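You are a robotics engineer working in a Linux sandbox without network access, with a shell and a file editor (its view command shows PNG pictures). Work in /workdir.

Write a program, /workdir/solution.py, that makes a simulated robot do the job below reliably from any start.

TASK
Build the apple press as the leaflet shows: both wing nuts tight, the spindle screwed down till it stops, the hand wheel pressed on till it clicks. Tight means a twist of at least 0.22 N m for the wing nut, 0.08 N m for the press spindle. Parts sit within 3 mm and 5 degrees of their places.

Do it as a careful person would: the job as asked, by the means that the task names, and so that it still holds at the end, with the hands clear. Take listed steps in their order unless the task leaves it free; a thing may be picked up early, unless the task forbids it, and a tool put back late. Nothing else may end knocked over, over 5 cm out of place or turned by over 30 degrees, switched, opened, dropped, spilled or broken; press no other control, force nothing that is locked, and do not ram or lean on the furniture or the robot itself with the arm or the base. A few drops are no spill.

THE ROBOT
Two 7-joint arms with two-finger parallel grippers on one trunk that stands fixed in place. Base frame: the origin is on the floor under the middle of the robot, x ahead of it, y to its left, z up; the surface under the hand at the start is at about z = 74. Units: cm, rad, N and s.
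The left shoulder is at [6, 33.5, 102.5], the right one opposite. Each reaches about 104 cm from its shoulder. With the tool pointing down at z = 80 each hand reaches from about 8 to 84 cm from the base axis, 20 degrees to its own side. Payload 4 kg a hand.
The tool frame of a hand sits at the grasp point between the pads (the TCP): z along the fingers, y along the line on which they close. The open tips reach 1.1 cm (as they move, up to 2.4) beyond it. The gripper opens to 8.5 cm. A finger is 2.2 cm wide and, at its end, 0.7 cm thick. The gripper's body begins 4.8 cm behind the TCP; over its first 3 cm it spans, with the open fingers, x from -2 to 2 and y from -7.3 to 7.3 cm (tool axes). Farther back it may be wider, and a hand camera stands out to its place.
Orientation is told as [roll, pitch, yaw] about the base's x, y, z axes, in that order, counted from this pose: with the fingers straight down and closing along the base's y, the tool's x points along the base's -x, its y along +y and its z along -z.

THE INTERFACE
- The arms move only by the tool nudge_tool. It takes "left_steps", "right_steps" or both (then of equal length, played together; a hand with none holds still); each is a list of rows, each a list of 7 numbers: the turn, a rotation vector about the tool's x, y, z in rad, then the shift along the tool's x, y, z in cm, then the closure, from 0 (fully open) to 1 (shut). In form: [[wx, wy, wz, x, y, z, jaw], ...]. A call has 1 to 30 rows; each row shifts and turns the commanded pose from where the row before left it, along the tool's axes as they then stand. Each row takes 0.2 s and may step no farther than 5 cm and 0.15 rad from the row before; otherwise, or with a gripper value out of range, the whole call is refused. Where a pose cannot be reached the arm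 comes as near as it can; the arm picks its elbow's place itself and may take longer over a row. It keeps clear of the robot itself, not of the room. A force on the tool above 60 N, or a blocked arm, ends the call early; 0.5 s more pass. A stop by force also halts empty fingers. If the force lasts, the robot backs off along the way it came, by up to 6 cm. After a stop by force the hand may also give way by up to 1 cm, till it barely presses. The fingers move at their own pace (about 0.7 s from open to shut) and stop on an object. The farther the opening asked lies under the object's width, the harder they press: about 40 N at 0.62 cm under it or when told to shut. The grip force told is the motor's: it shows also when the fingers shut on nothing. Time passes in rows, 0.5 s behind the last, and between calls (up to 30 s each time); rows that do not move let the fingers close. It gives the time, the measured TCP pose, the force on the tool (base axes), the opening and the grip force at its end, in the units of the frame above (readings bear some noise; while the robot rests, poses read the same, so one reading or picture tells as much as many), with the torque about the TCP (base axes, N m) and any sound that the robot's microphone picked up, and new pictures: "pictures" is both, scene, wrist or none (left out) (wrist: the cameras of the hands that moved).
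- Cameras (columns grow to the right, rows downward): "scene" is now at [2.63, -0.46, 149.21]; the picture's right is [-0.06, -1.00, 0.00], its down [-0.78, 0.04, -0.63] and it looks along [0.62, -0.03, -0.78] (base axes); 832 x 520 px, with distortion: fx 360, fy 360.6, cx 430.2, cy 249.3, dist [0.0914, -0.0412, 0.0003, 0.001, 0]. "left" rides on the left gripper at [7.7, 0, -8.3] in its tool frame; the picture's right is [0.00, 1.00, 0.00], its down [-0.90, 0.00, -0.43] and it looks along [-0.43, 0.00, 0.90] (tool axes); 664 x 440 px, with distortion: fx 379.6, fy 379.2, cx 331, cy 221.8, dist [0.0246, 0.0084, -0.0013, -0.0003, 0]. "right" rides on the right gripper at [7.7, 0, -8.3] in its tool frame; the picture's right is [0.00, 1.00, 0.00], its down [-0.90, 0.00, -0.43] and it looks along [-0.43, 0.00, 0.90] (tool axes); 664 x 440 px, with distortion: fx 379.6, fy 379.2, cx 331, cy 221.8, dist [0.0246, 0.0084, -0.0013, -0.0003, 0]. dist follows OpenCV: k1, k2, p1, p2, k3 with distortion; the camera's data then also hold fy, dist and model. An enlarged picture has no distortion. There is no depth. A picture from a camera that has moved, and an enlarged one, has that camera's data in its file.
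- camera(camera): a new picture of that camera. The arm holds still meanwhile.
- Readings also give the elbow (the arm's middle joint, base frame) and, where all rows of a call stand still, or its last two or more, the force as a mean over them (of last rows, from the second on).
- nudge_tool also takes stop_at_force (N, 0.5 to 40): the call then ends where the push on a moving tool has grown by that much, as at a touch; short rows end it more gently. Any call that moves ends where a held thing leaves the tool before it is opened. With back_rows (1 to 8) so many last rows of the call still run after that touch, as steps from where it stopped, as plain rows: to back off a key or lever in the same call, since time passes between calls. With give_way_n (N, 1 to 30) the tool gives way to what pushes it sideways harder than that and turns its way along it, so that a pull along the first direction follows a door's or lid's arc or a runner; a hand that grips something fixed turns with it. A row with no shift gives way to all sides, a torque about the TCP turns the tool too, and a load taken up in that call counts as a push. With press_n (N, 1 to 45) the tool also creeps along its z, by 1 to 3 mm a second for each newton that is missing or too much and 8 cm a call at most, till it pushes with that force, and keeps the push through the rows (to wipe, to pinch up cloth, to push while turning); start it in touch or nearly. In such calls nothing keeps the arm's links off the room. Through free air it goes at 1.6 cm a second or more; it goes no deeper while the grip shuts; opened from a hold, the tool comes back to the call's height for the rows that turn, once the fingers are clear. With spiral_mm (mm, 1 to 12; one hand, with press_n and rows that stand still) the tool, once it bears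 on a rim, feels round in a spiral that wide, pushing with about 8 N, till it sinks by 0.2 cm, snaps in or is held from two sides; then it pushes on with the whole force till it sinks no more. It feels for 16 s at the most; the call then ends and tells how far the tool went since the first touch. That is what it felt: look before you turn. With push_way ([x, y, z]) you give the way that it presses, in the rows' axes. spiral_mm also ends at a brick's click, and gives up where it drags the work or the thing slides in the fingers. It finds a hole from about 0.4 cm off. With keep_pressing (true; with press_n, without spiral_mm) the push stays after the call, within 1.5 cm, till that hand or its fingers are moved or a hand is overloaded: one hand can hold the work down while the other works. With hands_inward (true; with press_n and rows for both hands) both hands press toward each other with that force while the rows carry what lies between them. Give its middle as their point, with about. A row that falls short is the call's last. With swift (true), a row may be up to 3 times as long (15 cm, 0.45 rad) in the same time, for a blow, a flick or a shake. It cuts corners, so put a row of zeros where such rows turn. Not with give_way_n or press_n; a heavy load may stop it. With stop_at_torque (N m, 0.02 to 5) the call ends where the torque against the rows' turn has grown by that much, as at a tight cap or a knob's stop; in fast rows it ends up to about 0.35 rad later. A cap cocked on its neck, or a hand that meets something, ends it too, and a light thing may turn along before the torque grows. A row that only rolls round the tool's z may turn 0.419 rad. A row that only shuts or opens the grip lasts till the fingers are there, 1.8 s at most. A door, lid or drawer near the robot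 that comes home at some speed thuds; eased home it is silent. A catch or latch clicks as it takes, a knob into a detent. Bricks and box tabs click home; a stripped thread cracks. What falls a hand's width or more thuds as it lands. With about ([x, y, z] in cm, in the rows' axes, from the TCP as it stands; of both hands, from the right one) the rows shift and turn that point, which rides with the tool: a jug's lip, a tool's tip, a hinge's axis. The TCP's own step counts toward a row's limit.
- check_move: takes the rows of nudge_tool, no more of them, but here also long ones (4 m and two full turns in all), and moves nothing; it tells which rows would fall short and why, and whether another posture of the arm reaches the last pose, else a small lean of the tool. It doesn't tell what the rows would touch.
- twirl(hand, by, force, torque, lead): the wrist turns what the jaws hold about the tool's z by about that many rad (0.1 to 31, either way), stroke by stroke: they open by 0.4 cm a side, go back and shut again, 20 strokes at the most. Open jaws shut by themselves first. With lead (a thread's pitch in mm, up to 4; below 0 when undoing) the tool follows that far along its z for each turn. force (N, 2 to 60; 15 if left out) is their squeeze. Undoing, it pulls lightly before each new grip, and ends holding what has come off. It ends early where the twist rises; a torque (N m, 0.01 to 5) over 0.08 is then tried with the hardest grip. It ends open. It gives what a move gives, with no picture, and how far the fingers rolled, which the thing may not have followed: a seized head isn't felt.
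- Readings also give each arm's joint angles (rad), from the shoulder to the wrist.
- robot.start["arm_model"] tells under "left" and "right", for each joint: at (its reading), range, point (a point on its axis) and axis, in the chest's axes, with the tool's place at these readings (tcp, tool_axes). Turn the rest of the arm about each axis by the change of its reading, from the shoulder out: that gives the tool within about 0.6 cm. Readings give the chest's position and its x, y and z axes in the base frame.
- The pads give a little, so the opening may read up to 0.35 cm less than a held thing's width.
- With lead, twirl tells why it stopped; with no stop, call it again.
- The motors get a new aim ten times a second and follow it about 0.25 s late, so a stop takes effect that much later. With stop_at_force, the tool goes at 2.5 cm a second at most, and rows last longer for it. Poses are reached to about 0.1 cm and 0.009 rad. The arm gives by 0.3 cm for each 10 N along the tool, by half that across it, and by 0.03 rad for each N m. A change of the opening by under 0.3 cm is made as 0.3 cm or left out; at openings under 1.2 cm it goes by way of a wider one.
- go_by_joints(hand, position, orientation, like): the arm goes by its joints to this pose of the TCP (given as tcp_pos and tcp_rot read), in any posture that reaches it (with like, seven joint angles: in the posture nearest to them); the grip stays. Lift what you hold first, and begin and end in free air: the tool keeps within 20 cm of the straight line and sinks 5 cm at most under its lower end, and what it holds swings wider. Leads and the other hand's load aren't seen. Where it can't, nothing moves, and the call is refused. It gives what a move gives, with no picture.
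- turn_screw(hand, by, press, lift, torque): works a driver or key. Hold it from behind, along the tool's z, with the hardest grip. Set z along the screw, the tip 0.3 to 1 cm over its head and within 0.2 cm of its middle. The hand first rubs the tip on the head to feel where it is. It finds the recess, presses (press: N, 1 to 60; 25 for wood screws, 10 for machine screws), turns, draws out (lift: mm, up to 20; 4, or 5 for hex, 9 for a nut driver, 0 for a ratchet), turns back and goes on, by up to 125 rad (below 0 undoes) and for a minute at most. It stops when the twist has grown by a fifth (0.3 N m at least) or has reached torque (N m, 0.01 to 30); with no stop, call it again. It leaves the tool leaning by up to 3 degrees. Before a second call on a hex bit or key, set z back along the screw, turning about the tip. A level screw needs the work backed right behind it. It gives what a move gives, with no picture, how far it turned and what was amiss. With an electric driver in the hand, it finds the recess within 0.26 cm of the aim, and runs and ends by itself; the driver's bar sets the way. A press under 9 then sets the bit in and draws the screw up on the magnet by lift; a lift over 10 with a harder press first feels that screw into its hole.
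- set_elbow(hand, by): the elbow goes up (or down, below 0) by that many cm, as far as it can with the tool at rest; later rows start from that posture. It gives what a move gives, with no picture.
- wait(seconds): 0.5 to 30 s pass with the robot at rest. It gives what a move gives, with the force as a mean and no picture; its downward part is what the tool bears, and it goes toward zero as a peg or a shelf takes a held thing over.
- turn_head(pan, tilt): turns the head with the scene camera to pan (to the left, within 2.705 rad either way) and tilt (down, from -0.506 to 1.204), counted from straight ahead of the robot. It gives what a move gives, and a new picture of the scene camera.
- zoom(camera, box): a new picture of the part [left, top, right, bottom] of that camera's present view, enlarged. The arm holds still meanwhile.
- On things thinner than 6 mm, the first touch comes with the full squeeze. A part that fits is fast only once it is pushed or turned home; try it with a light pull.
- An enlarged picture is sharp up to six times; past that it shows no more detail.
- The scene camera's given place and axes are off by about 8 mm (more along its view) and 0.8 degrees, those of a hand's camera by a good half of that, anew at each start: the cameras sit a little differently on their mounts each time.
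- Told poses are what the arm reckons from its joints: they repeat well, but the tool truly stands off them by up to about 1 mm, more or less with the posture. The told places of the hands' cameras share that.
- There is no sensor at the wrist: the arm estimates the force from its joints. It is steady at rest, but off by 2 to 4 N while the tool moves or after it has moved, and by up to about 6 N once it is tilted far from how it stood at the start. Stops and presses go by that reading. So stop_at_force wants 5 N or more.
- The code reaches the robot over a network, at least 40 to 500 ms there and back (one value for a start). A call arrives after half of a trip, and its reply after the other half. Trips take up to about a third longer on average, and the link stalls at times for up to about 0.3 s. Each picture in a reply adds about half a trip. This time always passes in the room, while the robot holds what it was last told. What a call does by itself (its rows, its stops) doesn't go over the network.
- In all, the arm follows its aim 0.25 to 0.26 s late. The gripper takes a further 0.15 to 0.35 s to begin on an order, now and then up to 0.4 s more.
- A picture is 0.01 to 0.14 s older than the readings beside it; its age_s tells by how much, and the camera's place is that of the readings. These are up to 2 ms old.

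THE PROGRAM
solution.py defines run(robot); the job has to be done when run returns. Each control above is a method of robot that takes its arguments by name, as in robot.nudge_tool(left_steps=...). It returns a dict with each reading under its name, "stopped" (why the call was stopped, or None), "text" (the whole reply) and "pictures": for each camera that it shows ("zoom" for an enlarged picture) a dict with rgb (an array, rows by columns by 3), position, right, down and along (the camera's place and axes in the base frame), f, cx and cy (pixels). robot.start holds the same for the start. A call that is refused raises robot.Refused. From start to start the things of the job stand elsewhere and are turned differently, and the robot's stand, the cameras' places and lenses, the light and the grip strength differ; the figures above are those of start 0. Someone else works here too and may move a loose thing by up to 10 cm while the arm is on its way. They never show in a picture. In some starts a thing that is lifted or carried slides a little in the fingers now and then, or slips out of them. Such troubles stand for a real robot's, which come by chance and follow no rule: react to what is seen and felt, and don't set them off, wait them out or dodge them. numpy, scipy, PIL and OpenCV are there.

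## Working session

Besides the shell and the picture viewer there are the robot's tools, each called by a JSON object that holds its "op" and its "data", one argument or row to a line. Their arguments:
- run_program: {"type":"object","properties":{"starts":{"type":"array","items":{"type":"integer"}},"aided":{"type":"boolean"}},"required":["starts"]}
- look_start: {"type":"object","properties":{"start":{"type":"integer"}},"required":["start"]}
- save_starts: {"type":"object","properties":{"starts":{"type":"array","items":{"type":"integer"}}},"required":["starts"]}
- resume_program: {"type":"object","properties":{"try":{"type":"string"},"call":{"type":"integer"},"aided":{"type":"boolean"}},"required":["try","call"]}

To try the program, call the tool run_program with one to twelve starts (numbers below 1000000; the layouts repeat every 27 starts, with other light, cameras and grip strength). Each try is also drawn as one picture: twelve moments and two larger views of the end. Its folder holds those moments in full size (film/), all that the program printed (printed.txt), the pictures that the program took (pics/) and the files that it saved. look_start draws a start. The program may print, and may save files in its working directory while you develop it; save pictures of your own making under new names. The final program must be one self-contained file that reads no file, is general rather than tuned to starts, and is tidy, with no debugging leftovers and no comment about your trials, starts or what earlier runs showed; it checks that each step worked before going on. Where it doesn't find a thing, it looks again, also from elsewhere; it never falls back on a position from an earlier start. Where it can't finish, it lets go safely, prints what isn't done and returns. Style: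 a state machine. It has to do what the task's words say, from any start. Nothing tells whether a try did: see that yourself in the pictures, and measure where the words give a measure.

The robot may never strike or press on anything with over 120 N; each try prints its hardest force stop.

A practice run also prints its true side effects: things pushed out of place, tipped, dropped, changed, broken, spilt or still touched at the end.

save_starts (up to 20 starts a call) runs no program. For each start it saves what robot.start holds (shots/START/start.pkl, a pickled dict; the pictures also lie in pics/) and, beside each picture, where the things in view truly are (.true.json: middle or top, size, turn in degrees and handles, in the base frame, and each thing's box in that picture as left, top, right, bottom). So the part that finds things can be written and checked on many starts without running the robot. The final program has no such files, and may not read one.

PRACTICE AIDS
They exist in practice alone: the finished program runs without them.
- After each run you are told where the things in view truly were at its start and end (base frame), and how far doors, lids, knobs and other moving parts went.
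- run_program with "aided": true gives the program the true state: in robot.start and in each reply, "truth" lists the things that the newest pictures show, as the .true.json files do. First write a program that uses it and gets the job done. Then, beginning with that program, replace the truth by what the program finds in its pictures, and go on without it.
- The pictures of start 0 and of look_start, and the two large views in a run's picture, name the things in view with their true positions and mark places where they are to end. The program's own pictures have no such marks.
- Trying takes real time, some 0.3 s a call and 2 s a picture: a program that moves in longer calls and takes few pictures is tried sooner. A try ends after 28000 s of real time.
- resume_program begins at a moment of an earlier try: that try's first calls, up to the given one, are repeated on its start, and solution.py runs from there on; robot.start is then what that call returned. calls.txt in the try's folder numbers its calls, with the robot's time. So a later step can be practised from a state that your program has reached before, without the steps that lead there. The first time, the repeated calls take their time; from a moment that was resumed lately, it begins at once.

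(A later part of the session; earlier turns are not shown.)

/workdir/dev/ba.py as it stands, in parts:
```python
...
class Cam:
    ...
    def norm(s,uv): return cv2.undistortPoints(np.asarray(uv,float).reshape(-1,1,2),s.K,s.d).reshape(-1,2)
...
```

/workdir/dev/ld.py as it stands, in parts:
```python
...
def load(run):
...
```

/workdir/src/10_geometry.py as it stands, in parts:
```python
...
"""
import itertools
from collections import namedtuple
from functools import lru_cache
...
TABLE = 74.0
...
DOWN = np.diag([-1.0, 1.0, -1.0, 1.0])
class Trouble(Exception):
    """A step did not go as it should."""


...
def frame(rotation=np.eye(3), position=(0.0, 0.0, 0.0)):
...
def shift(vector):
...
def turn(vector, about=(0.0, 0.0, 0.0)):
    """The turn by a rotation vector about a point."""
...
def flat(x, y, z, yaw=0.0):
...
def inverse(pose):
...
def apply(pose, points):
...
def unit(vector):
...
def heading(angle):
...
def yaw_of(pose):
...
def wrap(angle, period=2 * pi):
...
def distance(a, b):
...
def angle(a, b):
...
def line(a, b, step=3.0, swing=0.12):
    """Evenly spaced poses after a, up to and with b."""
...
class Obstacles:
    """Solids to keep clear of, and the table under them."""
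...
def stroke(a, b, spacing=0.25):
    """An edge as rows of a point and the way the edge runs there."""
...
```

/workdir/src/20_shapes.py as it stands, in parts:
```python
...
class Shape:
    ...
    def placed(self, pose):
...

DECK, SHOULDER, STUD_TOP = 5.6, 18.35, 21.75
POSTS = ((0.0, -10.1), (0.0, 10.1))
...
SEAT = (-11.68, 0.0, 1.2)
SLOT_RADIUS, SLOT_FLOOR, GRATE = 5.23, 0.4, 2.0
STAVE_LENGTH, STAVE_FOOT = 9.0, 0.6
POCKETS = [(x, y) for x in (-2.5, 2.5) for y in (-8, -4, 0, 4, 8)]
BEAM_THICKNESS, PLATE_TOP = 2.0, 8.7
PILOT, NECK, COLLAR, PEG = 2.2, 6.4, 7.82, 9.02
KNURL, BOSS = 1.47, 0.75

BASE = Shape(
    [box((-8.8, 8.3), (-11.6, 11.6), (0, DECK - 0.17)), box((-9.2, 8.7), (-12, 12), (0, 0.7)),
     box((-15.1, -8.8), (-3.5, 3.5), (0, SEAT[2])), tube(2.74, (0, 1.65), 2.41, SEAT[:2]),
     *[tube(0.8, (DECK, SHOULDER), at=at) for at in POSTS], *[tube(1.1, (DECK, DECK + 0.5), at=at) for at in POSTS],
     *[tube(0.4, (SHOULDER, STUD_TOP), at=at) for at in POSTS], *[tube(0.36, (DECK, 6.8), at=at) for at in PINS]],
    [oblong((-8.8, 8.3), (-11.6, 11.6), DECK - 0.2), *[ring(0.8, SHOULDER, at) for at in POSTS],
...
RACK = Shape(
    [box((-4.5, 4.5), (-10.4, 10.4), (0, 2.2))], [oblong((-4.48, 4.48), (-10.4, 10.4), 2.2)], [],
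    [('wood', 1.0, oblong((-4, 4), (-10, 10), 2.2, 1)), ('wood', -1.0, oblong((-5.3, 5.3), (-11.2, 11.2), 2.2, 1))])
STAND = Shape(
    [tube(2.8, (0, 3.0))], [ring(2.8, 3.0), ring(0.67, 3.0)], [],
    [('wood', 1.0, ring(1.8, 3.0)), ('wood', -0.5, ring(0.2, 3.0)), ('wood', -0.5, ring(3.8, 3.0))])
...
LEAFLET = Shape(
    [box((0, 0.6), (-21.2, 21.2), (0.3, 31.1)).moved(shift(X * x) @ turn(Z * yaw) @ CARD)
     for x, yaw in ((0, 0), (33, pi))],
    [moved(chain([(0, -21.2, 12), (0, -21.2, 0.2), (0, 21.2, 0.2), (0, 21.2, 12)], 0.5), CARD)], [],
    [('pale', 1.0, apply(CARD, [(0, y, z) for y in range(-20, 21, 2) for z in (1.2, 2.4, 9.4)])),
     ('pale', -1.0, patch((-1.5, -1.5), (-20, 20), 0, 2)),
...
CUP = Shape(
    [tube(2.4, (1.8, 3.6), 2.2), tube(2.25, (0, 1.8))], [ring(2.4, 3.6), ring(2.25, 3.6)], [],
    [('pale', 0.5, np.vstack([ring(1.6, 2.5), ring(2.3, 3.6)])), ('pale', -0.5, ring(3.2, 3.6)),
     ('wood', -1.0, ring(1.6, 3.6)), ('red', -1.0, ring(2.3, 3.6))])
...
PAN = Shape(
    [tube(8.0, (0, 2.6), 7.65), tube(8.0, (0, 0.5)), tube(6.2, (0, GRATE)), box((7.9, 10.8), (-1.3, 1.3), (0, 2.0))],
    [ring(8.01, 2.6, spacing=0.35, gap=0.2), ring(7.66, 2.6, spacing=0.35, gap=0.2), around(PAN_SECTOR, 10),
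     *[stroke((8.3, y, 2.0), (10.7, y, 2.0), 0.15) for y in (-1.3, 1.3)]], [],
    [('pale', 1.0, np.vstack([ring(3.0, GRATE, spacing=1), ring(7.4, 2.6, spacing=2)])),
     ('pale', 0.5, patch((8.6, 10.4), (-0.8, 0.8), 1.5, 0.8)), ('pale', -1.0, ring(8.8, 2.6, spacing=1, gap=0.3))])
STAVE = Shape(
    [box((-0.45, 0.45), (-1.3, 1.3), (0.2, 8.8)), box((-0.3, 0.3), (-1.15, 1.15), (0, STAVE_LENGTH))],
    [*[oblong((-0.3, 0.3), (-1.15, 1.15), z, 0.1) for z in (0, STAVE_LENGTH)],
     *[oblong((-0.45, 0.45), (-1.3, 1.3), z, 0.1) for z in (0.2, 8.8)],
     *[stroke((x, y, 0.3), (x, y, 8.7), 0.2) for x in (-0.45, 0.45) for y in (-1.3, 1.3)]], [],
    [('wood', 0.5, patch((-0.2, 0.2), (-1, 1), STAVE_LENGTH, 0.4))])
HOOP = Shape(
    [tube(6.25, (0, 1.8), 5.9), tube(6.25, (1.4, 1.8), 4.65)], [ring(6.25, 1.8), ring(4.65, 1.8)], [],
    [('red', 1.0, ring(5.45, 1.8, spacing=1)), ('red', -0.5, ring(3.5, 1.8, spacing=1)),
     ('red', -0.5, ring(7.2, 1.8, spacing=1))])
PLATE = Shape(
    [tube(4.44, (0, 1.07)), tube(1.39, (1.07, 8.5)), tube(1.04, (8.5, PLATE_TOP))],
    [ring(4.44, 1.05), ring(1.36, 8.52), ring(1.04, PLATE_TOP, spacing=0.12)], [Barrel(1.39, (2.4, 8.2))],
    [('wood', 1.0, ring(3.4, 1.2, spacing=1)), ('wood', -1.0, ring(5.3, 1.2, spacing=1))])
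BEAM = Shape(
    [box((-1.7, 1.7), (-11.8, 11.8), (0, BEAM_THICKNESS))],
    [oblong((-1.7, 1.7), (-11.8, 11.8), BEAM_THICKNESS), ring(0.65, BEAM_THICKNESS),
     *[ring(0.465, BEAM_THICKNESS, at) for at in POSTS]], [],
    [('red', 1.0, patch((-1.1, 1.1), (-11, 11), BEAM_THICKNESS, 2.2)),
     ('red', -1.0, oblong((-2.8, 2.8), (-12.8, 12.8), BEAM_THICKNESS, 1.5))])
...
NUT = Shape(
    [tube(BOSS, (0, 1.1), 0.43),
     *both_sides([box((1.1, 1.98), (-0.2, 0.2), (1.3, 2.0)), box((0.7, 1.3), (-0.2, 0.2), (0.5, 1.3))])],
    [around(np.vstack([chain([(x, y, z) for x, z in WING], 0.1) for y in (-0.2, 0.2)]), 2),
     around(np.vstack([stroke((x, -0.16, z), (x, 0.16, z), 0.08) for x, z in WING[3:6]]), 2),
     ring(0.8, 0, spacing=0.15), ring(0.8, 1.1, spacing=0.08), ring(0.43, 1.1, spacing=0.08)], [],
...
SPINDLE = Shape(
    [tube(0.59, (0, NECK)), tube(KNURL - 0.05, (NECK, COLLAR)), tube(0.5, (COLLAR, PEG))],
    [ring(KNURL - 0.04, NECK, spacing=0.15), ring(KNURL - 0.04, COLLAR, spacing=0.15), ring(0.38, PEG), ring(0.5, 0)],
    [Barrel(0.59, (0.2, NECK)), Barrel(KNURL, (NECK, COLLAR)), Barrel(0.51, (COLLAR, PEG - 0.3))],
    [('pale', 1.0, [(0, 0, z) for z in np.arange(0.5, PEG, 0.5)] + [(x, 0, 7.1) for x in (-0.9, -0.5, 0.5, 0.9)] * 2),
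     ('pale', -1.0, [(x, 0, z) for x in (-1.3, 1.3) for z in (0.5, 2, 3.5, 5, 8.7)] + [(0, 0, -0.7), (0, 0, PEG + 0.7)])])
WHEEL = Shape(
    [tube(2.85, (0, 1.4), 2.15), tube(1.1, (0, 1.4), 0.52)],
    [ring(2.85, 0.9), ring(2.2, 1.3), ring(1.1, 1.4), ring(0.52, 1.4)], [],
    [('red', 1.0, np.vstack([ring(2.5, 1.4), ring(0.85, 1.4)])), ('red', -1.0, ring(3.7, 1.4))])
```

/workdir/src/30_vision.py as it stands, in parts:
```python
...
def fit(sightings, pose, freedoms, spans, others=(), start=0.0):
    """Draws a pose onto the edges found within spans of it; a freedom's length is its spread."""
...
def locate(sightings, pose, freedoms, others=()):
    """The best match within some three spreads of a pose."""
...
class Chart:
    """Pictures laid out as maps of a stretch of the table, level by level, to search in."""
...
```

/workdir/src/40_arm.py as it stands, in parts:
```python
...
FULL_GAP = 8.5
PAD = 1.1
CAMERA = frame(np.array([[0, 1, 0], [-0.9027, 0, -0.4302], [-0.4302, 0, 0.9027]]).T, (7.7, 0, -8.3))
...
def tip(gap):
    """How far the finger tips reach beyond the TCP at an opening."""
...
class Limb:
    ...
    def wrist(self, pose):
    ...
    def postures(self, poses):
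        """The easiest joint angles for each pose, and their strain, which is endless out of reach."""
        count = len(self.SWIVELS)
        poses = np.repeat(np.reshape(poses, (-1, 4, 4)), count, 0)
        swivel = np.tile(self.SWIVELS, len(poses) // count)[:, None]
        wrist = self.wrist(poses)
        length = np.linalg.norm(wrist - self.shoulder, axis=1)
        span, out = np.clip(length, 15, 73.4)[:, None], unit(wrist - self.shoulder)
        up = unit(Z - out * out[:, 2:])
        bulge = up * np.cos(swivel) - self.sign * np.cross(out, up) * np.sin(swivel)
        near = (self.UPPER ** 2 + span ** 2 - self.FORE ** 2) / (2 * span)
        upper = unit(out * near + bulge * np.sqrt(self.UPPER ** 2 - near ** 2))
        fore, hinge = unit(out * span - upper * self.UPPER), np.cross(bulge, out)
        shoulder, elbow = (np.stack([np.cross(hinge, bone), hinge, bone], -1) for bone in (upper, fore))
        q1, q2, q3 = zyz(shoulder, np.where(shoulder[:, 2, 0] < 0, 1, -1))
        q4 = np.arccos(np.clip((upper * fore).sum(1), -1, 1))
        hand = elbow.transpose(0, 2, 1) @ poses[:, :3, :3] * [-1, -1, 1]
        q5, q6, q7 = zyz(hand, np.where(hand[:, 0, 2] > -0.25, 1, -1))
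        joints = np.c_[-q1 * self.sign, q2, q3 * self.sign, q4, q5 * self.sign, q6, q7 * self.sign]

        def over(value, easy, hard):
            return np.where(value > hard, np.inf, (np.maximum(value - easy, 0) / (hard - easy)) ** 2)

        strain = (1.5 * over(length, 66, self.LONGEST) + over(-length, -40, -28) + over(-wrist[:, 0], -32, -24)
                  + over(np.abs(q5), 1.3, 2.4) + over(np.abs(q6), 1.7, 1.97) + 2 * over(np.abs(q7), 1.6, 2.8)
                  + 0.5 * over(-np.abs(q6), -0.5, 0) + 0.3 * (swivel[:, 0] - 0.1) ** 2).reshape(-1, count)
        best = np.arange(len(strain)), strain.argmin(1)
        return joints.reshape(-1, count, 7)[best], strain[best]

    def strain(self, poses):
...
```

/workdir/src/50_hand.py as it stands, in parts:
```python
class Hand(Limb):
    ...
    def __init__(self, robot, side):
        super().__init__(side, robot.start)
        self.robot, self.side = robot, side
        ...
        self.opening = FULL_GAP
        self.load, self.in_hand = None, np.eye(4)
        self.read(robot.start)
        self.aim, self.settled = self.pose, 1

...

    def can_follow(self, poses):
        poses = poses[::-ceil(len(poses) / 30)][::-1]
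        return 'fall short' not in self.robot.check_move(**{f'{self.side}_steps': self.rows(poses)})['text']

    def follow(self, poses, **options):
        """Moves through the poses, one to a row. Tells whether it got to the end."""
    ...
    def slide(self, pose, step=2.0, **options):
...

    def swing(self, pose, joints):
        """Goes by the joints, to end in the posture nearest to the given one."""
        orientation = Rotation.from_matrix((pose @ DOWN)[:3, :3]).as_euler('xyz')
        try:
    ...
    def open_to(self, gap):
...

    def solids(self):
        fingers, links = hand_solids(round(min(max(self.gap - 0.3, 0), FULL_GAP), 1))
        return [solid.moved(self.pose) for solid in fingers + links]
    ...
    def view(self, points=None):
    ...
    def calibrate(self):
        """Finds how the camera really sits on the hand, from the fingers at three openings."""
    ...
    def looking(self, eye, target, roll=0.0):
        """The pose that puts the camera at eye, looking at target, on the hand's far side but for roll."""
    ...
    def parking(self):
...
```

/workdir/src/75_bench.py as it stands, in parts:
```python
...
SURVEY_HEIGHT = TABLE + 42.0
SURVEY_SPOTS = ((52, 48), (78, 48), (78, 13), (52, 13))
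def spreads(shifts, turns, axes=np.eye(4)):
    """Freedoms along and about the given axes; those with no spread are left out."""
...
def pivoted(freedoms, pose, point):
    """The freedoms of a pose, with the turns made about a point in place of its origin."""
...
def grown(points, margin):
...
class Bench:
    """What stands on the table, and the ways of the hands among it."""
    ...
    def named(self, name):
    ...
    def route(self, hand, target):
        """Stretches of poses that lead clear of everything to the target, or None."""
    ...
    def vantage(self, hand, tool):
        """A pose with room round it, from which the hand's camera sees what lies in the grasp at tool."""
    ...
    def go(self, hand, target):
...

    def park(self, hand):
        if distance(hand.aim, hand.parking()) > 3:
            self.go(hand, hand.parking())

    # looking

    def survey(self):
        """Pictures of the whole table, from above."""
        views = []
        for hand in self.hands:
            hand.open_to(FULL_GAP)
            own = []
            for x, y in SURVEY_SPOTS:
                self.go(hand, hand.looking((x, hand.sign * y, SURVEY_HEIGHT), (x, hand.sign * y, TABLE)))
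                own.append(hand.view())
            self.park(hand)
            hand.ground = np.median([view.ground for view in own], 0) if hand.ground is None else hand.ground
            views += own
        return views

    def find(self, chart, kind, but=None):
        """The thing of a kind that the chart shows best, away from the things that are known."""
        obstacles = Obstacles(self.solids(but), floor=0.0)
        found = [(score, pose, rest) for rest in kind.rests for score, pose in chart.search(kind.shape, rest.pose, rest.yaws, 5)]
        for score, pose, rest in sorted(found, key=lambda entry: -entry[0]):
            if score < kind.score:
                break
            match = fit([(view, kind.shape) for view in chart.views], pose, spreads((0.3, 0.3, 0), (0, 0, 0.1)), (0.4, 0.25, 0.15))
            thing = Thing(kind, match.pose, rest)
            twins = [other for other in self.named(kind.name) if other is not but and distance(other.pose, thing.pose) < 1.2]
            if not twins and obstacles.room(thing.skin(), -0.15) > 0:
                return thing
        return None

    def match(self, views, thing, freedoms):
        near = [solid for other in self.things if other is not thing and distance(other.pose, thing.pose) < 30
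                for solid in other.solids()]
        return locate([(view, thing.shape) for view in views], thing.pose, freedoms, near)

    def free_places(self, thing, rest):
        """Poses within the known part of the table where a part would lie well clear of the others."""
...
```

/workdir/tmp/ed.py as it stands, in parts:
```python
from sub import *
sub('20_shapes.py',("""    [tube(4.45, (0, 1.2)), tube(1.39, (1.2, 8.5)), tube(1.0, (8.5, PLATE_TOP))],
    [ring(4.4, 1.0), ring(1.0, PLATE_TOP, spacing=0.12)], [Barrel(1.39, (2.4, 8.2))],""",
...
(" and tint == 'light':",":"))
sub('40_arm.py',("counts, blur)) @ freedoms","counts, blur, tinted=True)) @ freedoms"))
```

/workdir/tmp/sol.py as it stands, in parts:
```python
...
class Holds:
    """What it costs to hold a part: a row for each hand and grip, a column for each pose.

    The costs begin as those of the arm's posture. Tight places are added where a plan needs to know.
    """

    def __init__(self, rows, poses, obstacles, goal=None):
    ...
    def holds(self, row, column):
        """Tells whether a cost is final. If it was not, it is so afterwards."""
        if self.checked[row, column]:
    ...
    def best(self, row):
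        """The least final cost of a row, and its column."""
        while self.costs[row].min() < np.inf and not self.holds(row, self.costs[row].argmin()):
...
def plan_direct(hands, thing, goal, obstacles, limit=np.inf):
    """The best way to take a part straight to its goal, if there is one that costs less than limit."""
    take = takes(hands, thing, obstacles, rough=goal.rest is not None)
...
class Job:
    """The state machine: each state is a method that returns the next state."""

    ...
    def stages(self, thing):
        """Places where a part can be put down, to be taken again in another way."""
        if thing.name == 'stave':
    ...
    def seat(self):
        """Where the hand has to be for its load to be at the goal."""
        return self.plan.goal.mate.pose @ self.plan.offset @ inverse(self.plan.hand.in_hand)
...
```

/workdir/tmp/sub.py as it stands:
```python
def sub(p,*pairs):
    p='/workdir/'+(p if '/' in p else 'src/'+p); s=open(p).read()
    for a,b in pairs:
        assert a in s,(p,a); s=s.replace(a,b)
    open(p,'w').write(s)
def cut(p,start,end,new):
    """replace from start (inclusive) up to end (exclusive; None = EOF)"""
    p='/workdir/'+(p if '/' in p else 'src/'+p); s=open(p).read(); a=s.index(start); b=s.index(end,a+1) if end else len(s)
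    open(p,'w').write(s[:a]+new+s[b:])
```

```bash
cd /workdir && cat > src/60_parts.py <<'E'


# ------------------------------------------------------------------------------- the parts

Grip = namedtuple('Grip', 'tool width spare cost rough drop')
Rest = namedtuple('Rest', 'pose yaws')
Kind = namedtuple('Kind', 'name count shape twins grips rests score support')
LEANS = (0, 8, 15, 22, 28, 34, 40, 46, 52)
LIFT = 2.5


def pinches(contact, closing, depth, width, spare, leans=LEANS, up=Z, cost=0.0, rough=False, drop=0.0):
    """Grips that close along an axis, leaning about it, with the pads' low corner depth under the contact.

    They open by spare more than the width. Rough grips serve only to move a part to a better place.
    Grips with a drop let go that far above the seat, where the fingers would not fit lower down.
    """
    grips, side = [], np.cross(closing, up)
    for lean in map(radians, leans):
        back, across = up * cos(lean) + side * sin(lean), side * cos(lean) - up * sin(lean)
        inset = min(PAD, depth / (abs(sin(lean)) + cos(lean)))
        overlap = (depth - inset * abs(sin(lean))) / cos(lean)
        origin = contact + back * (tip(width) - overlap) - np.sign(lean) * across * (PAD - inset)
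        for way in (np.array(closing, float), -np.array(closing, float)):
            tool = frame(np.c_[np.cross(back, way), way, -back], origin)
            grips.append(Grip(tool, width, spare, cost, rough, drop))
    return grips


def either_way(leans):
    return sorted({*leans, *(-lean for lean in leans)})


def spins(count):
    return np.array([turn(Z * 2 * pi * k / count) for k in range(count)])


def fan(count, period=2 * pi):
    return np.arange(count) * period / count


def resting(yaws=(0.0,), height=0.0, tilt=(0.0, 0.0, 0.0)):
    return Rest(shift(Z * (TABLE + height)) @ turn(tilt), yaws)


def pan_grips():
    return [grip for way in map(heading, np.radians(range(30, 331, 15)))
            for grip in pinches(7.79 * way + 2.1 * Z, way, 0.68, 0.43, 0.8, either_way(LEANS))]


def stave_grips():
    leans = (0, 4, 8, 12, 15, 18, 22, 28, 34, 40, 46, 52, 58)
    return (pinches((0, 0, 8.0), X, 1.1, 0.9, 1.0, leans)
            + pinches((0, 0.35, 8.35), X, 0.65, 0.9, 0.7, leans, cost=0.4)
            + pinches((0, 0, 8.0), Y, 1.0, 2.6, 1.0, cost=0.4)
            + pinches((0, 0, 8.55), Y, 0.45, 2.6, 0.8, cost=1.5, drop=0.8))


def nut_grips():
    leans = either_way(LEANS + (58, 64, 70))
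    slants = [unit((side * 0.77, 0, -0.63)) for side in (-1, 1)]
    aslant = [pinches((-0.68 * way[0], 0, 1.05), way, 0.58, 3.3, 0.9, leans, Y, 1, True) for way in slants]
    lengthwise = [pinches((x, 0, 1.11), Z, 0.58, 2.22, 0.9, leans, Y, 2, True) for x in (-0.9, 0.9)]
    return sum(aslant + lengthwise, pinches((0, 0, 1.65), X, 0.58, 4.0, 1.0, leans, Y))


KNURL_MIDDLE, KNURL_WIDTH, DROOP = Z * (NECK + COLLAR) / 2, 2 * KNURL - 0.04, 0.135


def spindle_grips():
    leans, up = either_way(LEANS + (58, 64)), apply(turn(X * DROOP), Y)
    return (pinches(KNURL_MIDDLE, X, 1.05, KNURL_WIDTH, 1.2, leans, up)
            + pinches((0, 0, 4.2), X, 0.85, 1.18, 1.0, leans, up, 1, True))


UPRIGHT = [resting()]
KINDS = {kind.name: kind for kind in (
    Kind('base', 1, BASE, spins(1), [], [resting(np.arange(-0.32, 0.33, 0.04))], 1.3, 0.3),
    Kind('leaflet', 1, LEAFLET, spins(1), [], [resting(np.arange(-0.51, 0.52, 0.03))], 1.1, 0.3),
    Kind('rack', 1, RACK, spins(2), [], [resting(fan(52, pi))], 0.6, 0.3),
    Kind('pan', 1, PAN, spins(1), pan_grips(), [resting(fan(60))], 1.5, 0.35),
    Kind('hoop', 1, HOOP, spins(24), pinches((5.385, 0, 1.3), X, 1.05, 1.73, 1.4, either_way(LEANS)), UPRIGHT, 1.0, 0.35),
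    Kind('plate', 1, PLATE, spins(24), pinches((0, 0, 7.5), X, 1.1, 2.78, 1.4), UPRIGHT, 0.9, 0.35),
    Kind('stand', 1, STAND, spins(1), [], UPRIGHT, 1.0, 0.3),
    Kind('beam', 1, BEAM, spins(2), pinches((0, 0, 1.1), X, 0.85, 3.4, 1.4), [resting(fan(62, pi))], 0.7, 0.35),
    Kind('wheel', 1, WHEEL, spins(24), pinches((0, 0, 0.8), X, 0.62, 5.7, 1.2), UPRIGHT, 0.85, 0.35),
    Kind('spindle', 1, SPINDLE, spins(24), spindle_grips(), [resting(fan(62), 0.57, X * (pi / 2 - DROOP))], 1.0, 0.3),
    Kind('cup', 1, CUP, spins(24), pinches((0, 0, 2.9), X, 1.2, 4.8, 1.4), UPRIGHT, 0.5, 0.35),
    Kind('nut', 2, NUT, spins(2), nut_grips(), [resting(fan(32), BOSS, X * pi / 2)], 0.5, 0.3),
    Kind('stave', 10, STAVE, spins(2), stave_grips(), [resting(fan(16, pi))], 0.6, 0.3))}


def twins_at(kind, pose):
    """The turns that leave a part as it looks, with the same side up."""
    return kind.twins[np.linalg.norm((pose @ kind.twins - pose)[:, 2, :3], axis=1) < 0.2]


class Thing:
    """A thing on the table: where it is, what it stands in, and whether it is built in."""

    def __init__(self, kind, pose, carrier=None):
        self.kind, self.shape, self.name = kind, kind.shape, kind.name
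        self.pose, self.carrier, self.rise = pose, carrier, LIFT
        self.built, self.reachable, self.shunned = False, False, []

    def solids(self):
        return self.shape.placed(self.pose)

    def skin(self):
        return apply(self.pose, self.shape.skin)
E
cat > src/70_plans.py <<'E'


# ------------------------------------------------------------------------------- planning

Goal = namedtuple('Goal', 'anchor offsets rise entry mate final', defaults=[None, False])
Plan = namedtuple('Plan', 'cost thing hand grip goal offset option')
LEAST_ROOM, GOOD_ROOM = 0.08, 0.5
STAND_OFF, BACK_OFF = 9.0, 3.0
DETOUR, SHUN = 3.0, 1.5
STROKE = 1.6


def backed(tools, length):
    return tools @ shift(-Z * length)


def lifted(poses, height):
    return shift(Z * height) @ poses


class Holds:
    """What it costs to hold a part: a row for each hand and grip, a column for each pose.

    The way gives the poses that a hand passes, from those in which it holds the part.
    The costs begin as those of the arm's posture. Tight places are added where a plan needs to know.
    """

    def __init__(self, rows, poses, obstacles, way):
        self.rows, self.obstacles = rows, obstacles
        self.ways = np.stack(way(poses @ np.array([grip.tool for _, grip in rows])[:, None]), 2)
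        lean, slant = (np.arccos(np.clip(-(self.ways[:, :, 0] @ eye)[..., 2, 2], -1, 1)) for eye in (np.eye(4), CAMERA))
        self.costs = np.where(lean < 1.25, 0.4 * lean ** 2 + 1.5 * np.maximum(slant - 0.5, 0) ** 2, np.inf)
        for (hand, grip), costs, ways in zip(rows, self.costs, self.ways):
            upright = costs < np.inf
            if upright.any():
                costs[upright] += hand.strain(ways[upright]).reshape(upright.sum(), -1).max(1) + grip.cost / 2
        self.checked = np.zeros(self.costs.shape, bool)

    def holds(self, row, column):
        """Tells whether a cost is final. If it was not, it is so afterwards."""
        if self.checked[row, column]:
            return True
        (hand, grip), room = self.rows[row], GOOD_ROOM
        for tool, gap in itertools.product(self.ways[row, column], (grip.width + grip.spare, grip.width)):
            room = hand.room(tool, gap, self.obstacles, room) if room >= LEAST_ROOM else room
        self.costs[row, column] += 2 * (1 - room / GOOD_ROOM) ** 2 if room >= LEAST_ROOM else np.inf
        self.checked[row, column] = True
        return False

    def best(self, row):
        """The least final cost of a row, and its column."""
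        while self.costs[row].min() < np.inf and not self.holds(row, self.costs[row].argmin()):
            pass
        return self.costs[row].min(), self.costs[row].argmin()

    def cheapest(self):
        """The least final cost of all, with its row and column."""
        while True:
            row, column = np.unravel_index(self.costs.argmin(), self.costs.shape)
            if self.costs[row, column] == np.inf or self.holds(row, column):
                return self.costs[row, column], row, column

    def usable(self):
        return [row for row in range(len(self.rows)) if self.best(row)[0] < np.inf]


def options(hands, kind, rough):
    return [(hand, grip) for hand in hands for grip in kind.grips if rough or not grip.rough]


def fetches(rows, poses, obstacles):
    return Holds(rows, poses, obstacles, lambda held: [held, backed(held, 1.2), backed(held, BACK_OFF), lifted(held, LIFT)])


def takes(rows, thing, obstacles):
    """The costs of taking a part where it is; grips that have failed on it cost more."""
    take = fetches(rows, thing.pose @ twins_at(thing.kind, thing.pose), obstacles)
    for costs, (hand, grip) in zip(take.costs, rows):
        costs += SHUN * sum(hand is other and angle(grip.tool, tool) < 0.15 for other, tool in thing.shunned)
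    return take


def puts(rows, goal, obstacles):
    rows = [(hand, grip._replace(tool=lifted(grip.tool, grip.drop))) for hand, grip in rows]
    return Holds(rows, goal.anchor.pose @ goal.offsets, obstacles,
                 lambda held: [held, lifted(held, goal.rise), lifted(held, goal.rise / 2), backed(held, BACK_OFF)])


def make_plan(cost, thing, take, row, goal, column):
    (hand, grip), twin = take.rows[row], twins_at(thing.kind, thing.pose)[take.best(row)[1]]
    return Plan(cost, thing, hand, grip._replace(tool=twin @ grip.tool), goal,
                goal.offsets[column] @ inverse(twin), (hand, grip.tool))


def plan_direct(hands, thing, goal, obstacles, limit=np.inf):
    """The best way to take a part straight to its goal, if there is one that costs less than limit."""
    rows = options(hands, thing.kind, rough=not goal.final)
    take, put = takes(rows, thing, obstacles), puts(rows, goal, obstacles)
    while True:
        totals = take.costs.min(1) + put.costs.min(1)
        row = totals.argmin()
        if totals[row] >= limit:
            return None
        if take.holds(row, take.costs[row].argmin()) and put.holds(row, put.costs[row].argmin()):
            return make_plan(totals[row], thing, take, row, goal, put.costs[row].argmin())


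def plan_detour(hands, thing, stage, goal, now, later, limit=np.inf):
    """The best way to put a part down at one of the stage's places, from where it can later go to its goal."""
    rough, fine = (options(hands, thing.kind, rough) for rough in (True, False))
    take, put = takes(rough, thing, now), puts(fine, goal, later)
    firsts, seconds = take.usable(), put.usable()
    if not firsts or not seconds or not len(stage.offsets):
        return None
    places = stage.anchor.pose @ stage.offsets
    twins = twins_at(thing.kind, places[0])
    leave = puts([rough[row] for row in firsts], stage, now)
    fetch = fetches([fine[row] for row in seconds], (places[:, None] @ twins).reshape(-1, 4, 4), later)
    while True:
        there = leave.costs + take.costs.min(1)[firsts, None]
        onward = (fetch.costs + put.costs.min(1)[seconds, None]).reshape(len(seconds), len(places), len(twins))
        totals = DETOUR + there.min(0) + onward.min((0, 2))
        place = totals.argmin()
        if totals[place] >= limit:
            return None
        first, (second, twin) = there[:, place].argmin(), divmod(onward[:, place].argmin(), len(twins))
        if leave.holds(first, place) and fetch.holds(second, place * len(twins) + twin):
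            return make_plan(totals[place], thing, take, firsts[first], stage, place)


def plan_pointing(hands, point, gap, hover):
    """The hand that leans least with its finger tips at a point, and its pose hovering above that."""
    for lean, hand in itertools.product(np.radians(range(35)), hands):
        out = unit((point - hand.shoulder) * (1, 1, 0))
        pose = shift(point + Z * hover) @ turn(np.cross(out, Z) * lean) @ turn(Z * (atan2(out[1], out[0]) + pi)) @ DOWN
        pose = backed(pose, tip(gap))
        if np.linalg.norm(hand.wrist(pose) - hand.shoulder) < hand.LONGEST - 0.8:
            return hand, pose
    raise Trouble('the press is out of reach')


def plan_strokes(hands, spindle, obstacles):
    """The hand that best turns the spindle by its knurl, and the tool's pose at the middle of a stroke."""
    def way(held):
        return [turn(Z * STROKE * share, spindle.pose[:3, 3]) @ held for share in (0, -0.5, 0.5, -0.25, 0.25)]

    rows = [(hand, grip) for hand in hands for grip in pinches(KNURL_MIDDLE, X, 0.9, KNURL_WIDTH, 1.0)]
    holds = Holds(rows, spindle.pose @ spins(24), obstacles, lambda held: [*way(held), backed(held, BACK_OFF)])
    cost, row, column = holds.cheapest()
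    if cost == np.inf:
        raise Trouble('the spindle is out of reach')
    return rows[row][0], holds.ways[row, column, 0]
E
cd tmp && python3 - <<'E'
from sub import *
sub('10_geometry.py',('''    """A step did not go as it should."""
''','''    """A step did not go as it should; it may leave a doubt about where a thing is."""

    def __init__(self, message, doubt=None):
        super().__init__(message)
        self.doubt = doubt
'''))
sub('20_shapes.py',('DECK, SHOULDER, STUD_TOP = 5.6, 18.35, 21.75','DECK, SHOULDER, LEAD_IN, STUD_TOP = 5.6, 18.35, 21.15, 21.75'),
 ('KNURL, BOSS = 1.47, 0.75','KNURL, BOSS, HUB = 1.47, 0.75, 1.4\nNUT_PITCH, SPINDLE_PITCH = 0.125, 0.3'))
sub('40_arm.py',('0.5 * over(-np.abs(q6), -0.5, 0)','over(-np.abs(q6), -0.6, -0.2)'))
sub('50_hand.py',('''        self.load, self.in_hand = None, np.eye(4)
''','''        self.load, self.in_hand, self.held_gap = None, np.eye(4), 0.0
'''),
('''    def can_follow(self, poses):
        poses = poses[::-ceil(len(poses) / 30)][::-1]
        return 'fall short' not in self.robot.check_move(**{f'{self.side}_steps': self.rows(poses)})['text']

''',''),
('''    def swing(self, pose, joints):
        """Goes by the joints, to end in the posture nearest to the given one."""
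''','''    def roll(self, by, step, **options):
        """Turns about the tool's z; forward is the way that tightens."""
        count = max(1, ceil(abs(by) / step))
        return self.follow([self.aim @ turn(Z * by * k / count) for k in range(1, count + 1)], **options)

    def wound(self):
        """How far the last joint is turned forward from its middle."""
        return self.sign * self.joints[6]

    def twist(self):
        """The torque against tightening, read at rest."""
        self.follow([self.aim] * 2)
        return self.torque[2]

    def swing(self, pose):
        """Goes by the joints, to end in an easy posture."""
        joints = self.postures(pose)[0][0]
'''),
('''    def solids(self):
''','''    def holds(self):
        """Tells whether the load is still between the fingers."""
        return bool(self.load) and self.gap > self.held_gap - 0.2

    def solids(self):
'''))
cut('75_bench.py','    def park(self, hand):',None,'''    def park(self, hand):
        if distance(hand.aim, hand.parking()) > 3:
            self.go(hand, hand.parking())

    def send(self, hand, target):
        """Moves one hand, once the other is out of its way."""
        self.park(self.hands[hand is self.hands[0]])
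        self.go(hand, target)

    # looking

    def overlook(self, hand, spots, height):
        """Pictures from above the spots that the hand can get to."""
        views = []
        hand.opening = FULL_GAP
        for x, y in spots:
            for back in (0, 8, 16, 24):
                eye = np.array([x, y, height]) - back * unit((x - hand.shoulder[0], y - hand.shoulder[1], 0))
                pose = hand.looking(eye, (x, y, TABLE))
                if hand.strain(pose)[0] < np.inf and self.route(hand, pose):
                    self.send(hand, pose)
                    views.append(hand.view())
                    break
        return views

    def survey(self, stray):
        """Pictures of the whole table, from places that stray this far from the usual ones."""
        views = []
        for hand in self.hands:
            own = self.overlook(hand, [(x - stray, hand.sign * (y + stray)) for x, y in SURVEY_SPOTS], SURVEY_HEIGHT - stray)
            if own and hand.ground is None:
                hand.ground = np.median([view.ground for view in own], 0)
            views += own
        return views

    def find(self, chart, kind, but=None):
        """The pose at which the chart best shows a thing of a kind, away from the things that are known."""
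        obstacles = Obstacles(self.solids(but), floor=0.0)
        found = [entry for rest in kind.rests for entry in chart.search(kind.shape, rest.pose, rest.yaws, 5)]
        for score, pose in sorted(found, key=lambda entry: -entry[0]):
            if score < kind.score:
                break
            sightings = [(view, kind.shape) for view in chart.views]
            pose = fit(sightings, pose, spreads((0.3, 0.3, 0), (0, 0, 0.1)), (0.4, 0.25, 0.15)).pose
            known = any(other is not but and distance(other.pose, pose) < 1.2 for other in self.named(kind.name))
            if not known and obstacles.room(apply(pose, kind.shape.skin), -0.15) > 0:
                return pose
        return None

    def match(self, views, thing, freedoms, pose=None):
        """How well, and where, the views show a thing near the pose that it is thought to have."""
        pose = thing.pose if pose is None else pose
        near = [solid for other in self.things if other is not thing and distance(other.pose, pose) < 30
                for solid in other.solids()]
        return locate([(view, thing.shape) for view in views], pose, freedoms, near)

    def confirm(self, views, thing, freedoms, turns=(0.0,)):
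        """The pose of a thing that the views have to show, turned by one of the turns."""
        matches = [self.match(views, thing, freedoms, thing.pose @ turn(Z * by)) for by in turns]
        best = max(matches, key=lambda match: match.support)
        if best.support < thing.kind.support:
            raise Trouble(f'the {thing.name} is not seen where it should be', thing)
        return best.pose

    def displace(self, carrier, change):
        """Notes that a thing has moved, with all that stands in it."""
        for thing in self.things:
            if carrier in (thing, thing.carrier):
                thing.pose = change @ thing.pose

    def free_places(self, thing, rest):
        """Poses within the known part of the table where a part would lie well clear of the others."""
        obstacles, places = Obstacles(self.solids(thing), floor=0.0), []
        spots = [(x, y) for x in np.arange(44.0, 80, 4) for y in np.arange(-48.0, 49, 4)
                 if cv2.pointPolygonTest(self.hull, (x, y), True) > 2]
        for spot in sorted(spots, key=lambda spot: hypot(spot[0] - 52, (abs(spot[1]) - 15) / 2)):
            poses = [flat(*spot, 0, yaw) @ rest.pose for yaw in fan(12)]
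            places += [pose for pose in poses if obstacles.room(apply(pose, thing.shape.skin), 0.0) >= 2]
            if len(places) > 300:
                break
        return np.reshape(places, (-1, 4, 4))
''')
E
cat > ../src/85_job.py <<'E'


# -------------------------------------------------------------------------------- the job

Step = namedtuple('Step', 'part mate offset spins rise entry fasten', defaults=[None])
IN_PAN = flat(0, 0, DECK, pi)
BEAM_TOP, PRESSED = SHOULDER + BEAM_THICKNESS, DECK + GRATE + PLATE_TOP


def slot(number):
    return IN_PAN @ turn(Z * number * pi / 5) @ shift((SLOT_RADIUS, 0, SLOT_FLOOR))


# Each part starts rise above its place on the base, and is in once it is less than entry above it.
STEPS = (Step('cup', 'base', shift(SEAT), 24, 1.4, 0.3),
         Step('pan', 'base', IN_PAN, 1, 2.4, 0.7),
         *[Step('stave', 'pan', slot(number), 2, 2.6, 1.15) for number in (5, 3, 7, 4, 6, 2, 8, 1, 9, 0)],
         Step('hoop', 'pan', lifted(IN_PAN, 8.0), 24, 2.3, 0.9),
         Step('plate', 'hoop', lifted(IN_PAN, GRATE), 24, 8.7, 0.9),
         Step('beam', 'base', shift(Z * SHOULDER), 2, 4.3, 0.9),
         *[Step('nut', 'beam', shift((*at, LEAD_IN)), 24, 1.4, 0.35, 'reach_nut') for at in POSTS],
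         Step('spindle', 'beam', shift(Z * (BEAM_TOP - PILOT)), 24, 3.2, 0.9, 'reach_spindle'),
         Step('wheel', 'spindle', shift(Z * (PRESSED + COLLAR)), 24, 2.2, 0.9, 'press_wheel'))
HOPS = [radius * heading(bearing) for radius, count in ((0, 1), (0.13, 5), (0.27, 9)) for bearing in fan(count)]
TOUCH = 8.0
FORK_GAP, FORK_HEIGHT, FORK_PLAY, HOVER = 1.95, 0.9, 0.5, 2.0
NUT_TWIST, SPINDLE_TWIST = 0.55, 0.3
PATIENCE = 7


class Job:
    """The state machine: each state is a method that returns the next state."""

    def __init__(self, robot):
        self.robot, self.bench = robot, Bench(robot)
        self.number, self.setbacks, self.surveys, self.strokes = 0, 0, 0, 0
        self.hand = self.thing = self.seated = self.plan = self.way_back = self.trouble = self.stroke = None
        self.state = self.prepare

    def run(self):
        while self.state:
            try:
                self.state = self.state()
            except (Trouble, self.robot.Refused) as trouble:
                self.trouble, self.state = trouble, self.recover

    # getting to know the table

    def prepare(self):
        """Parks the hands, and finds how their cameras sit."""
        for hand in self.bench.hands:
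            if hand.pose[2, 3] < TABLE + 36:
                hand.slide(lifted(hand.aim, TABLE + 36 - hand.pose[2, 3]), 3.0)
        for hand in self.bench.hands:
            if not hand.swing(hand.parking()):
                self.bench.park(hand)
            for _ in range(3):
                if hand.calibrate():
                    break
                hand.slide(shift((4, -hand.sign * 6, 0)) @ hand.aim)
        return self.survey

    def survey(self):
        """Looks over the whole table for the things that are not known."""
        bench = self.bench
        chart = Chart(bench.survey(3.0 * (self.surveys % 3)), (36, -72), (104, 72), 0.25)
        self.surveys += 1
        for kind in KINDS.values():
            while len(bench.named(kind.name)) < kind.count and (kind.name != 'stave' or bench.named('rack')):
                pose = bench.find(chart, kind)
                if pose is None:
                    break
                bench.things.append(Thing(kind, pose))
                if kind.name == 'rack':
                    rack = bench.things[-1]
                    bench.things += [Thing(KINDS['stave'], pose @ pocket, rack) for pocket in POCKETS]
        if self.surveys < 3 and any(len(bench.named(kind.name)) < kind.count for kind in KINDS.values()):
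            return self.survey
        if bench.hull is None and bench.things:
            bench.hull = cv2.convexHull(np.float32([thing.pose[:2, 3] for thing in bench.things]))
        return self.choose

    def search(self):
        """Looks round the place of the thing in doubt, and over the whole table if it is not there."""
        bench, thing = self.bench, self.thing
        x, y = thing.pose[:2, 3]
        thing.built, self.seated = False, None if thing is self.seated else self.seated
        views = bench.overlook(bench.hands[int(y < 0)], [(x - 7, y - 7), (x - 7, y + 7), (x + 5, y)], SURVEY_HEIGHT - 6)
        pose = bench.find(Chart(views, (x - 18, y - 18), (x + 18, y + 18), 0.2), thing.kind, thing) if views else None
        if pose is None:
            bench.things.remove(thing)
            return self.survey
        thing.pose, thing.carrier, thing.rise, thing.reachable = pose, None, LIFT, False
        return self.choose

    # choosing what to do

    def choose(self):
        self.plan = None
        if self.number == len(STEPS):
            return self.finish
        step = STEPS[self.number]
        if self.seated:
            self.thing, self.strokes = self.seated, 0
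            return getattr(self, step.fasten)
        if not self.bench.named('base') or not self.loose(step.part):
            raise Trouble(f'the base or the {step.part} was not found')
        self.plan = self.plan_errand() or self.plan_step()
        if not self.plan:
            raise Trouble(f'the {step.part} cannot be brought to its place')
        self.hand, self.thing = self.plan.hand, self.plan.thing
        return self.approach

    def loose(self, name):
        return [thing for thing in self.bench.named(name) if not thing.built]

    def goal(self, step):
        base, mates = self.bench.named('base')[0], self.bench.named(step.mate)
        return Goal(base, step.offset @ spins(step.spins), step.rise, step.entry, mates[0] if mates else None, True)

    def stages(self, thing):
        """Places where a part can be put down, to be taken again in another way."""
        if thing.name != 'stave':
            return [Goal(self.bench, self.bench.free_places(thing, thing.kind.rests[0]), 1.5, 0.8)]
        later = [step for step in STEPS[self.number + 1:] if step.part == 'stave']
        offsets = np.reshape([step.offset @ spins(2) for step in later], (-1, 4, 4))
        return [self.goal(STEPS[self.number])._replace(offsets=offsets, final=False)]

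    def plan_step(self):
        """The cheapest plan for the present step. A part that is already at the press goes first."""
        bench, step, plan = self.bench, STEPS[self.number], None
        goal, loose = self.goal(step), self.loose(step.part)
        loose = ([thing for thing in loose if thing.carrier is goal.anchor]
                 or [thing for thing in loose if not thing.carrier] or loose)
        for thing in loose:
            plan = plan_direct(bench.hands, thing, goal, bench.obstacles(thing), plan.cost if plan else np.inf) or plan
        if plan and plan.cost < DETOUR + 2:
            return plan
        for thing in sorted(loose, key=lambda thing: self.ease(thing, bench.obstacles(thing)))[:3]:
            obstacles = bench.obstacles(thing)
            for stage in self.stages(thing):
                plan = plan_detour(bench.hands, thing, stage, goal, obstacles, obstacles, plan.cost if plan else np.inf) or plan
        return plan

    def ease(self, thing, obstacles):
        return takes(options(self.bench.hands, thing.kind, True), thing, obstacles).cheapest()[0]

    def plan_errand(self):
        """A plan to fetch a part early, where the growing press would be in the way of it later."""
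        bench = self.bench
        base, ghosts = bench.named('base')[0], []
        for step in STEPS[self.number:]:
            for thing in self.loose(step.part) if step.fasten and step is not STEPS[self.number] else ():
                if not thing.reachable:
                    later = Obstacles(bench.solids(thing) + ghosts)
                    thing.reachable = self.ease(thing, later) < DETOUR
                    plan = None if thing.reachable else plan_detour(
                        bench.hands, thing, self.stages(thing)[0], self.goal(step), bench.obstacles(thing), later)
                    if plan:
                        return plan
            ghosts += KINDS[step.part].shape.placed(base.pose @ step.offset)
        return None

    # moving a part

    def approach(self):
        """Looks at the part from near by."""
        bench, hand, thing, grip = self.bench, self.hand, self.thing, self.plan.grip
        hand.opening = grip.width + grip.spare
        bench.send(hand, bench.vantage(hand, thing.pose @ grip.tool))
        if thing.carrier:
            freedoms = spreads((0.15, 0.15, 0.03), (0.008, 0.008, 0.02))
        else:
            freedoms = spreads((0.3, 0.3, 0.03), (0, 0, 0.06 * (len(twins_at(thing.kind, thing.pose)) < 3)))
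        planned, thing.pose = thing.pose, bench.confirm([hand.view(grown(thing.skin(), 1.0))], thing, freedoms)
        cramped = hand.room(thing.pose @ grip.tool, hand.opening, bench.obstacles(thing)) < 0
        return self.choose if cramped and distance(planned, thing.pose) > 0.2 else self.grasp

    def grasp(self):
        bench, hand, thing, grip = self.bench, self.hand, self.thing, self.plan.grip
        tool = thing.pose @ grip.tool
        bench.go(hand, backed(tool, BACK_OFF))
        if not hand.follow(line(hand.aim, tool, 0.3), stop_at_force=TOUCH):
            raise Trouble(f'the hand met something on its way to the {thing.name}', thing)
        last_look = bench.match([hand.view(grown(thing.skin(), 1.0))], thing, spreads((0.07, 0.07, 0.05), (0, 0, 0.01)))
        if last_look.count > 30 and last_look.support < 0.2:
            raise Trouble(f'the {thing.name} is not between the fingers', thing)
        hand.open_to(grip.width - 1.0)
        if abs(hand.gap - grip.width + 0.05) > 0.3:
            raise Trouble(f'the fingers missed the {thing.name}', thing)
        anchor = thing.carrier or bench
        self.way_back = Goal(anchor, [inverse(anchor.pose) @ thing.pose], thing.rise, 1.0)
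        hand.load, hand.in_hand, hand.held_gap, thing.carrier = thing, inverse(grip.tool), hand.gap, None
        if not hand.slide(lifted(hand.aim, thing.rise), 0.4):
            raise Trouble(f'the {thing.name} did not come up')
        return self.carry

    def seat(self):
        """Where the hand has to be for its load to be at the goal."""
        return self.plan.goal.anchor.pose @ self.plan.offset @ inverse(self.hand.in_hand)

    def carry(self):
        self.bench.go(self.hand, lifted(self.seat(), self.plan.goal.rise))
        if not self.hand.holds():
            raise Trouble(f'the {self.thing.name} has left the fingers')
        return self.align

    def align(self):
        """Sees how the part sits in the fingers and where its mate is, and lines the two up."""
        bench, hand, thing, goal = self.bench, self.hand, self.thing, self.plan.goal
        views = [hand.view(grown(thing.skin(), 1.5))]
        closing = hand.pose[:3, 1]
        axes = frame(np.c_[unit(np.cross(closing, Z)), closing, Z])
        sway = (0.025, 0.025, 0.06) if hypot(*self.plan.grip.tool[:2, 3]) > 4 else (0.008, 0.025, 0.008)
        match = bench.match(views, thing, pivoted(spreads((0.1, 0.06, 0.2), sway, axes), thing.pose, apply(hand.pose, Z * 1.8)))
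        if match.support > 0.45 and thing.name != 'stave':
            hand.in_hand, thing.pose = inverse(hand.pose) @ match.pose, match.pose
        if goal.mate:
            match = bench.match(views, goal.mate, spreads((0.1, 0.1, 0), (0, 0, 0)))
            if match.support > 0.45 and match.count > 40:
                bench.displace(goal.anchor, match.pose @ inverse(goal.mate.pose))
        hand.slide(lifted(self.seat(), goal.rise), 0.3)
        return self.insert

    def insert(self):
        """Lowers the part till it touches. If that is too early, tries again a little to the side."""
        hand, seat, drop = self.hand, self.seat(), self.plan.grip.drop
        for hop in HOPS:
            if hop.any():
                hand.follow([lifted(hand.aim, 0.3), shift(hop) @ lifted(seat, hand.pose[2, 3] - seat[2, 3] + 0.3)])
            free = hand.follow(line(hand.aim, shift(hop) @ lifted(seat, drop or -0.7), 0.15), stop_at_force=TOUCH)
            if not hand.holds():
                raise Trouble(f'the {self.thing.name} has left the fingers')
            if free and not drop:
                raise Trouble(f'the {self.thing.name} did not touch down')
            if hand.pose[2, 3] - seat[2, 3] < self.plan.goal.entry:
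                return self.release
        raise Trouble(f'the {self.thing.name} does not go in')

    def release(self):
        hand, thing, (_, _, _, grip, goal, offset, _) = self.hand, self.thing, self.plan
        hand.open_to(grip.width + grip.spare)
        hand.load, thing.pose = None, goal.anchor.pose @ offset
        thing.carrier, thing.rise = None if goal.anchor is self.bench else goal.anchor, max(goal.rise, LIFT)
        hand.slide(backed(hand.aim, BACK_OFF), 0.6)
        return self.inspect

    def inspect(self):
        """Looks whether the part is where it should be. If it is not, it will be taken again."""
        bench, hand, thing, goal = self.bench, self.hand, self.thing, self.plan.goal
        views = [hand.view(grown(thing.skin(), 1.5))]
        bench.go(hand, bench.vantage(hand, backed(hand.aim, -BACK_OFF)))
        views.append(hand.view(grown(thing.skin(), 1.5)))
        if not thing.carrier:
            thing.pose = bench.confirm(views, thing, spreads((0.3, 0.3, 0.03), (0, 0, 0.1)))
            return self.choose
        seen = bench.confirm(views, thing, spreads((0.12, 0.12, 0.2), (0.025, 0.025, 0.02)))
        if not goal.final or not self.fits(thing, seen):
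            thing.pose = seen
            if goal.final:
                raise Trouble(f'the {thing.name} does not sit right')
            return self.choose
        thing.built, self.seated = True, thing
        return self.choose if STEPS[self.number].fasten else self.advance

    def fits(self, thing, seen):
        """Tells whether a part is near enough to the pose that it should have."""
        middle = thing.shape.skin.mean(0)
        off, tilt = apply(seen, middle) - apply(thing.pose, middle), np.linalg.norm(seen[:3, 2] - thing.pose[:3, 2])
        if STEPS[self.number].fasten:
            return hypot(*off[:2]) < 0.4 and tilt < 0.2
        return hypot(*off[:2]) < 0.3 and abs(off[2]) < 0.3 and tilt < 0.07

    def advance(self):
        self.number, self.setbacks, self.seated = self.number + 1, 0, None
        return self.choose

    # fastening

    def height(self):
        """How far the part in work is above the foot of the base."""
        return self.thing.pose[2, 3] - self.bench.named('base')[0].pose[2, 3]

    def count_stroke(self, most):
        self.strokes += 1
        if self.strokes > most:
            raise Trouble(f'the {self.thing.name} does not come to a stop')

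    def reach_nut(self):
        self.hand, pose = plan_pointing(self.bench.hands, apply(self.thing.pose, Z * FORK_HEIGHT), FORK_GAP, HOVER)
        self.hand.opening = FORK_GAP
        self.bench.send(self.hand, pose)
        return self.turn_nut

    def turn_nut(self):
        """One stroke, with the fingers as a fork to either side of the wings."""
        bench, hand, nut = self.bench, self.hand, self.thing
        self.count_stroke(30)
        views = []
        for turns in (fan(4, pi), (0.0,)):
            views.append(hand.view(grown(nut.skin(), 1.0)))
            nut.pose = bench.confirm(views, nut, spreads((0.05, 0.05, 0.06), (0, 0, 0.15)), turns)
            start = wrap(hand.wound() + yaw_of(hand.aim) - yaw_of(nut.pose) + 0.9, pi) - 0.9
            hand.roll(start - hand.wound(), 0.35)
        fork = shift(apply(nut.pose, Z * FORK_HEIGHT) - apply(hand.aim, Z * tip(FORK_GAP))) @ hand.aim
        if not hand.follow([lifted(fork, HOVER), *line(lifted(fork, HOVER), fork, 0.4)], stop_at_force=TOUCH):
            raise Trouble('the fingers did not get round the nut')
        idle, tight = hand.twist(), False
        if not hand.roll(1.85 - start, 0.15 if self.height() > BEAM_TOP + 0.2 else 0.08, stop_at_torque=0.45):
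            tight = any(hand.twist() - idle > NUT_TWIST or not hand.roll(0.06, 0.03) for _ in range(8))
            tight = tight and hand.twist() - idle > NUT_TWIST
        turned = max(hand.wound() - start - FORK_PLAY, 0.0)
        nut.pose = lifted(nut.pose, -NUT_PITCH * turned / (2 * pi)) @ turn(-Z * turned)
        hand.roll(-0.2, 0.1)
        hand.slide(lifted(hand.aim, HOVER), 0.7)
        if tight and self.height() > BEAM_TOP + 0.2:
            raise Trouble('the nut has jammed above the beam')
        return self.advance if tight else self.turn_nut

    def reach_spindle(self):
        bench, spindle = self.bench, self.thing
        self.hand, tool = plan_strokes(bench.hands, spindle, bench.obstacles(spindle))
        self.hand.opening, self.stroke = KNURL_WIDTH + 1.0, inverse(spindle.pose) @ tool
        bench.send(self.hand, backed(tool, BACK_OFF))
        spindle.pose = bench.confirm([self.hand.view(grown(spindle.skin(), 1.0))], spindle, spreads((0.1, 0.1, 0.15), (0, 0, 0)))
        if not self.hand.follow(line(self.hand.aim, spindle.pose @ self.stroke, 0.3), stop_at_force=TOUCH):
            raise Trouble('the fingers did not get round the spindle')
        return self.turn_spindle

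    def turn_spindle(self):
        """One stroke, with the knurl between the fingers."""
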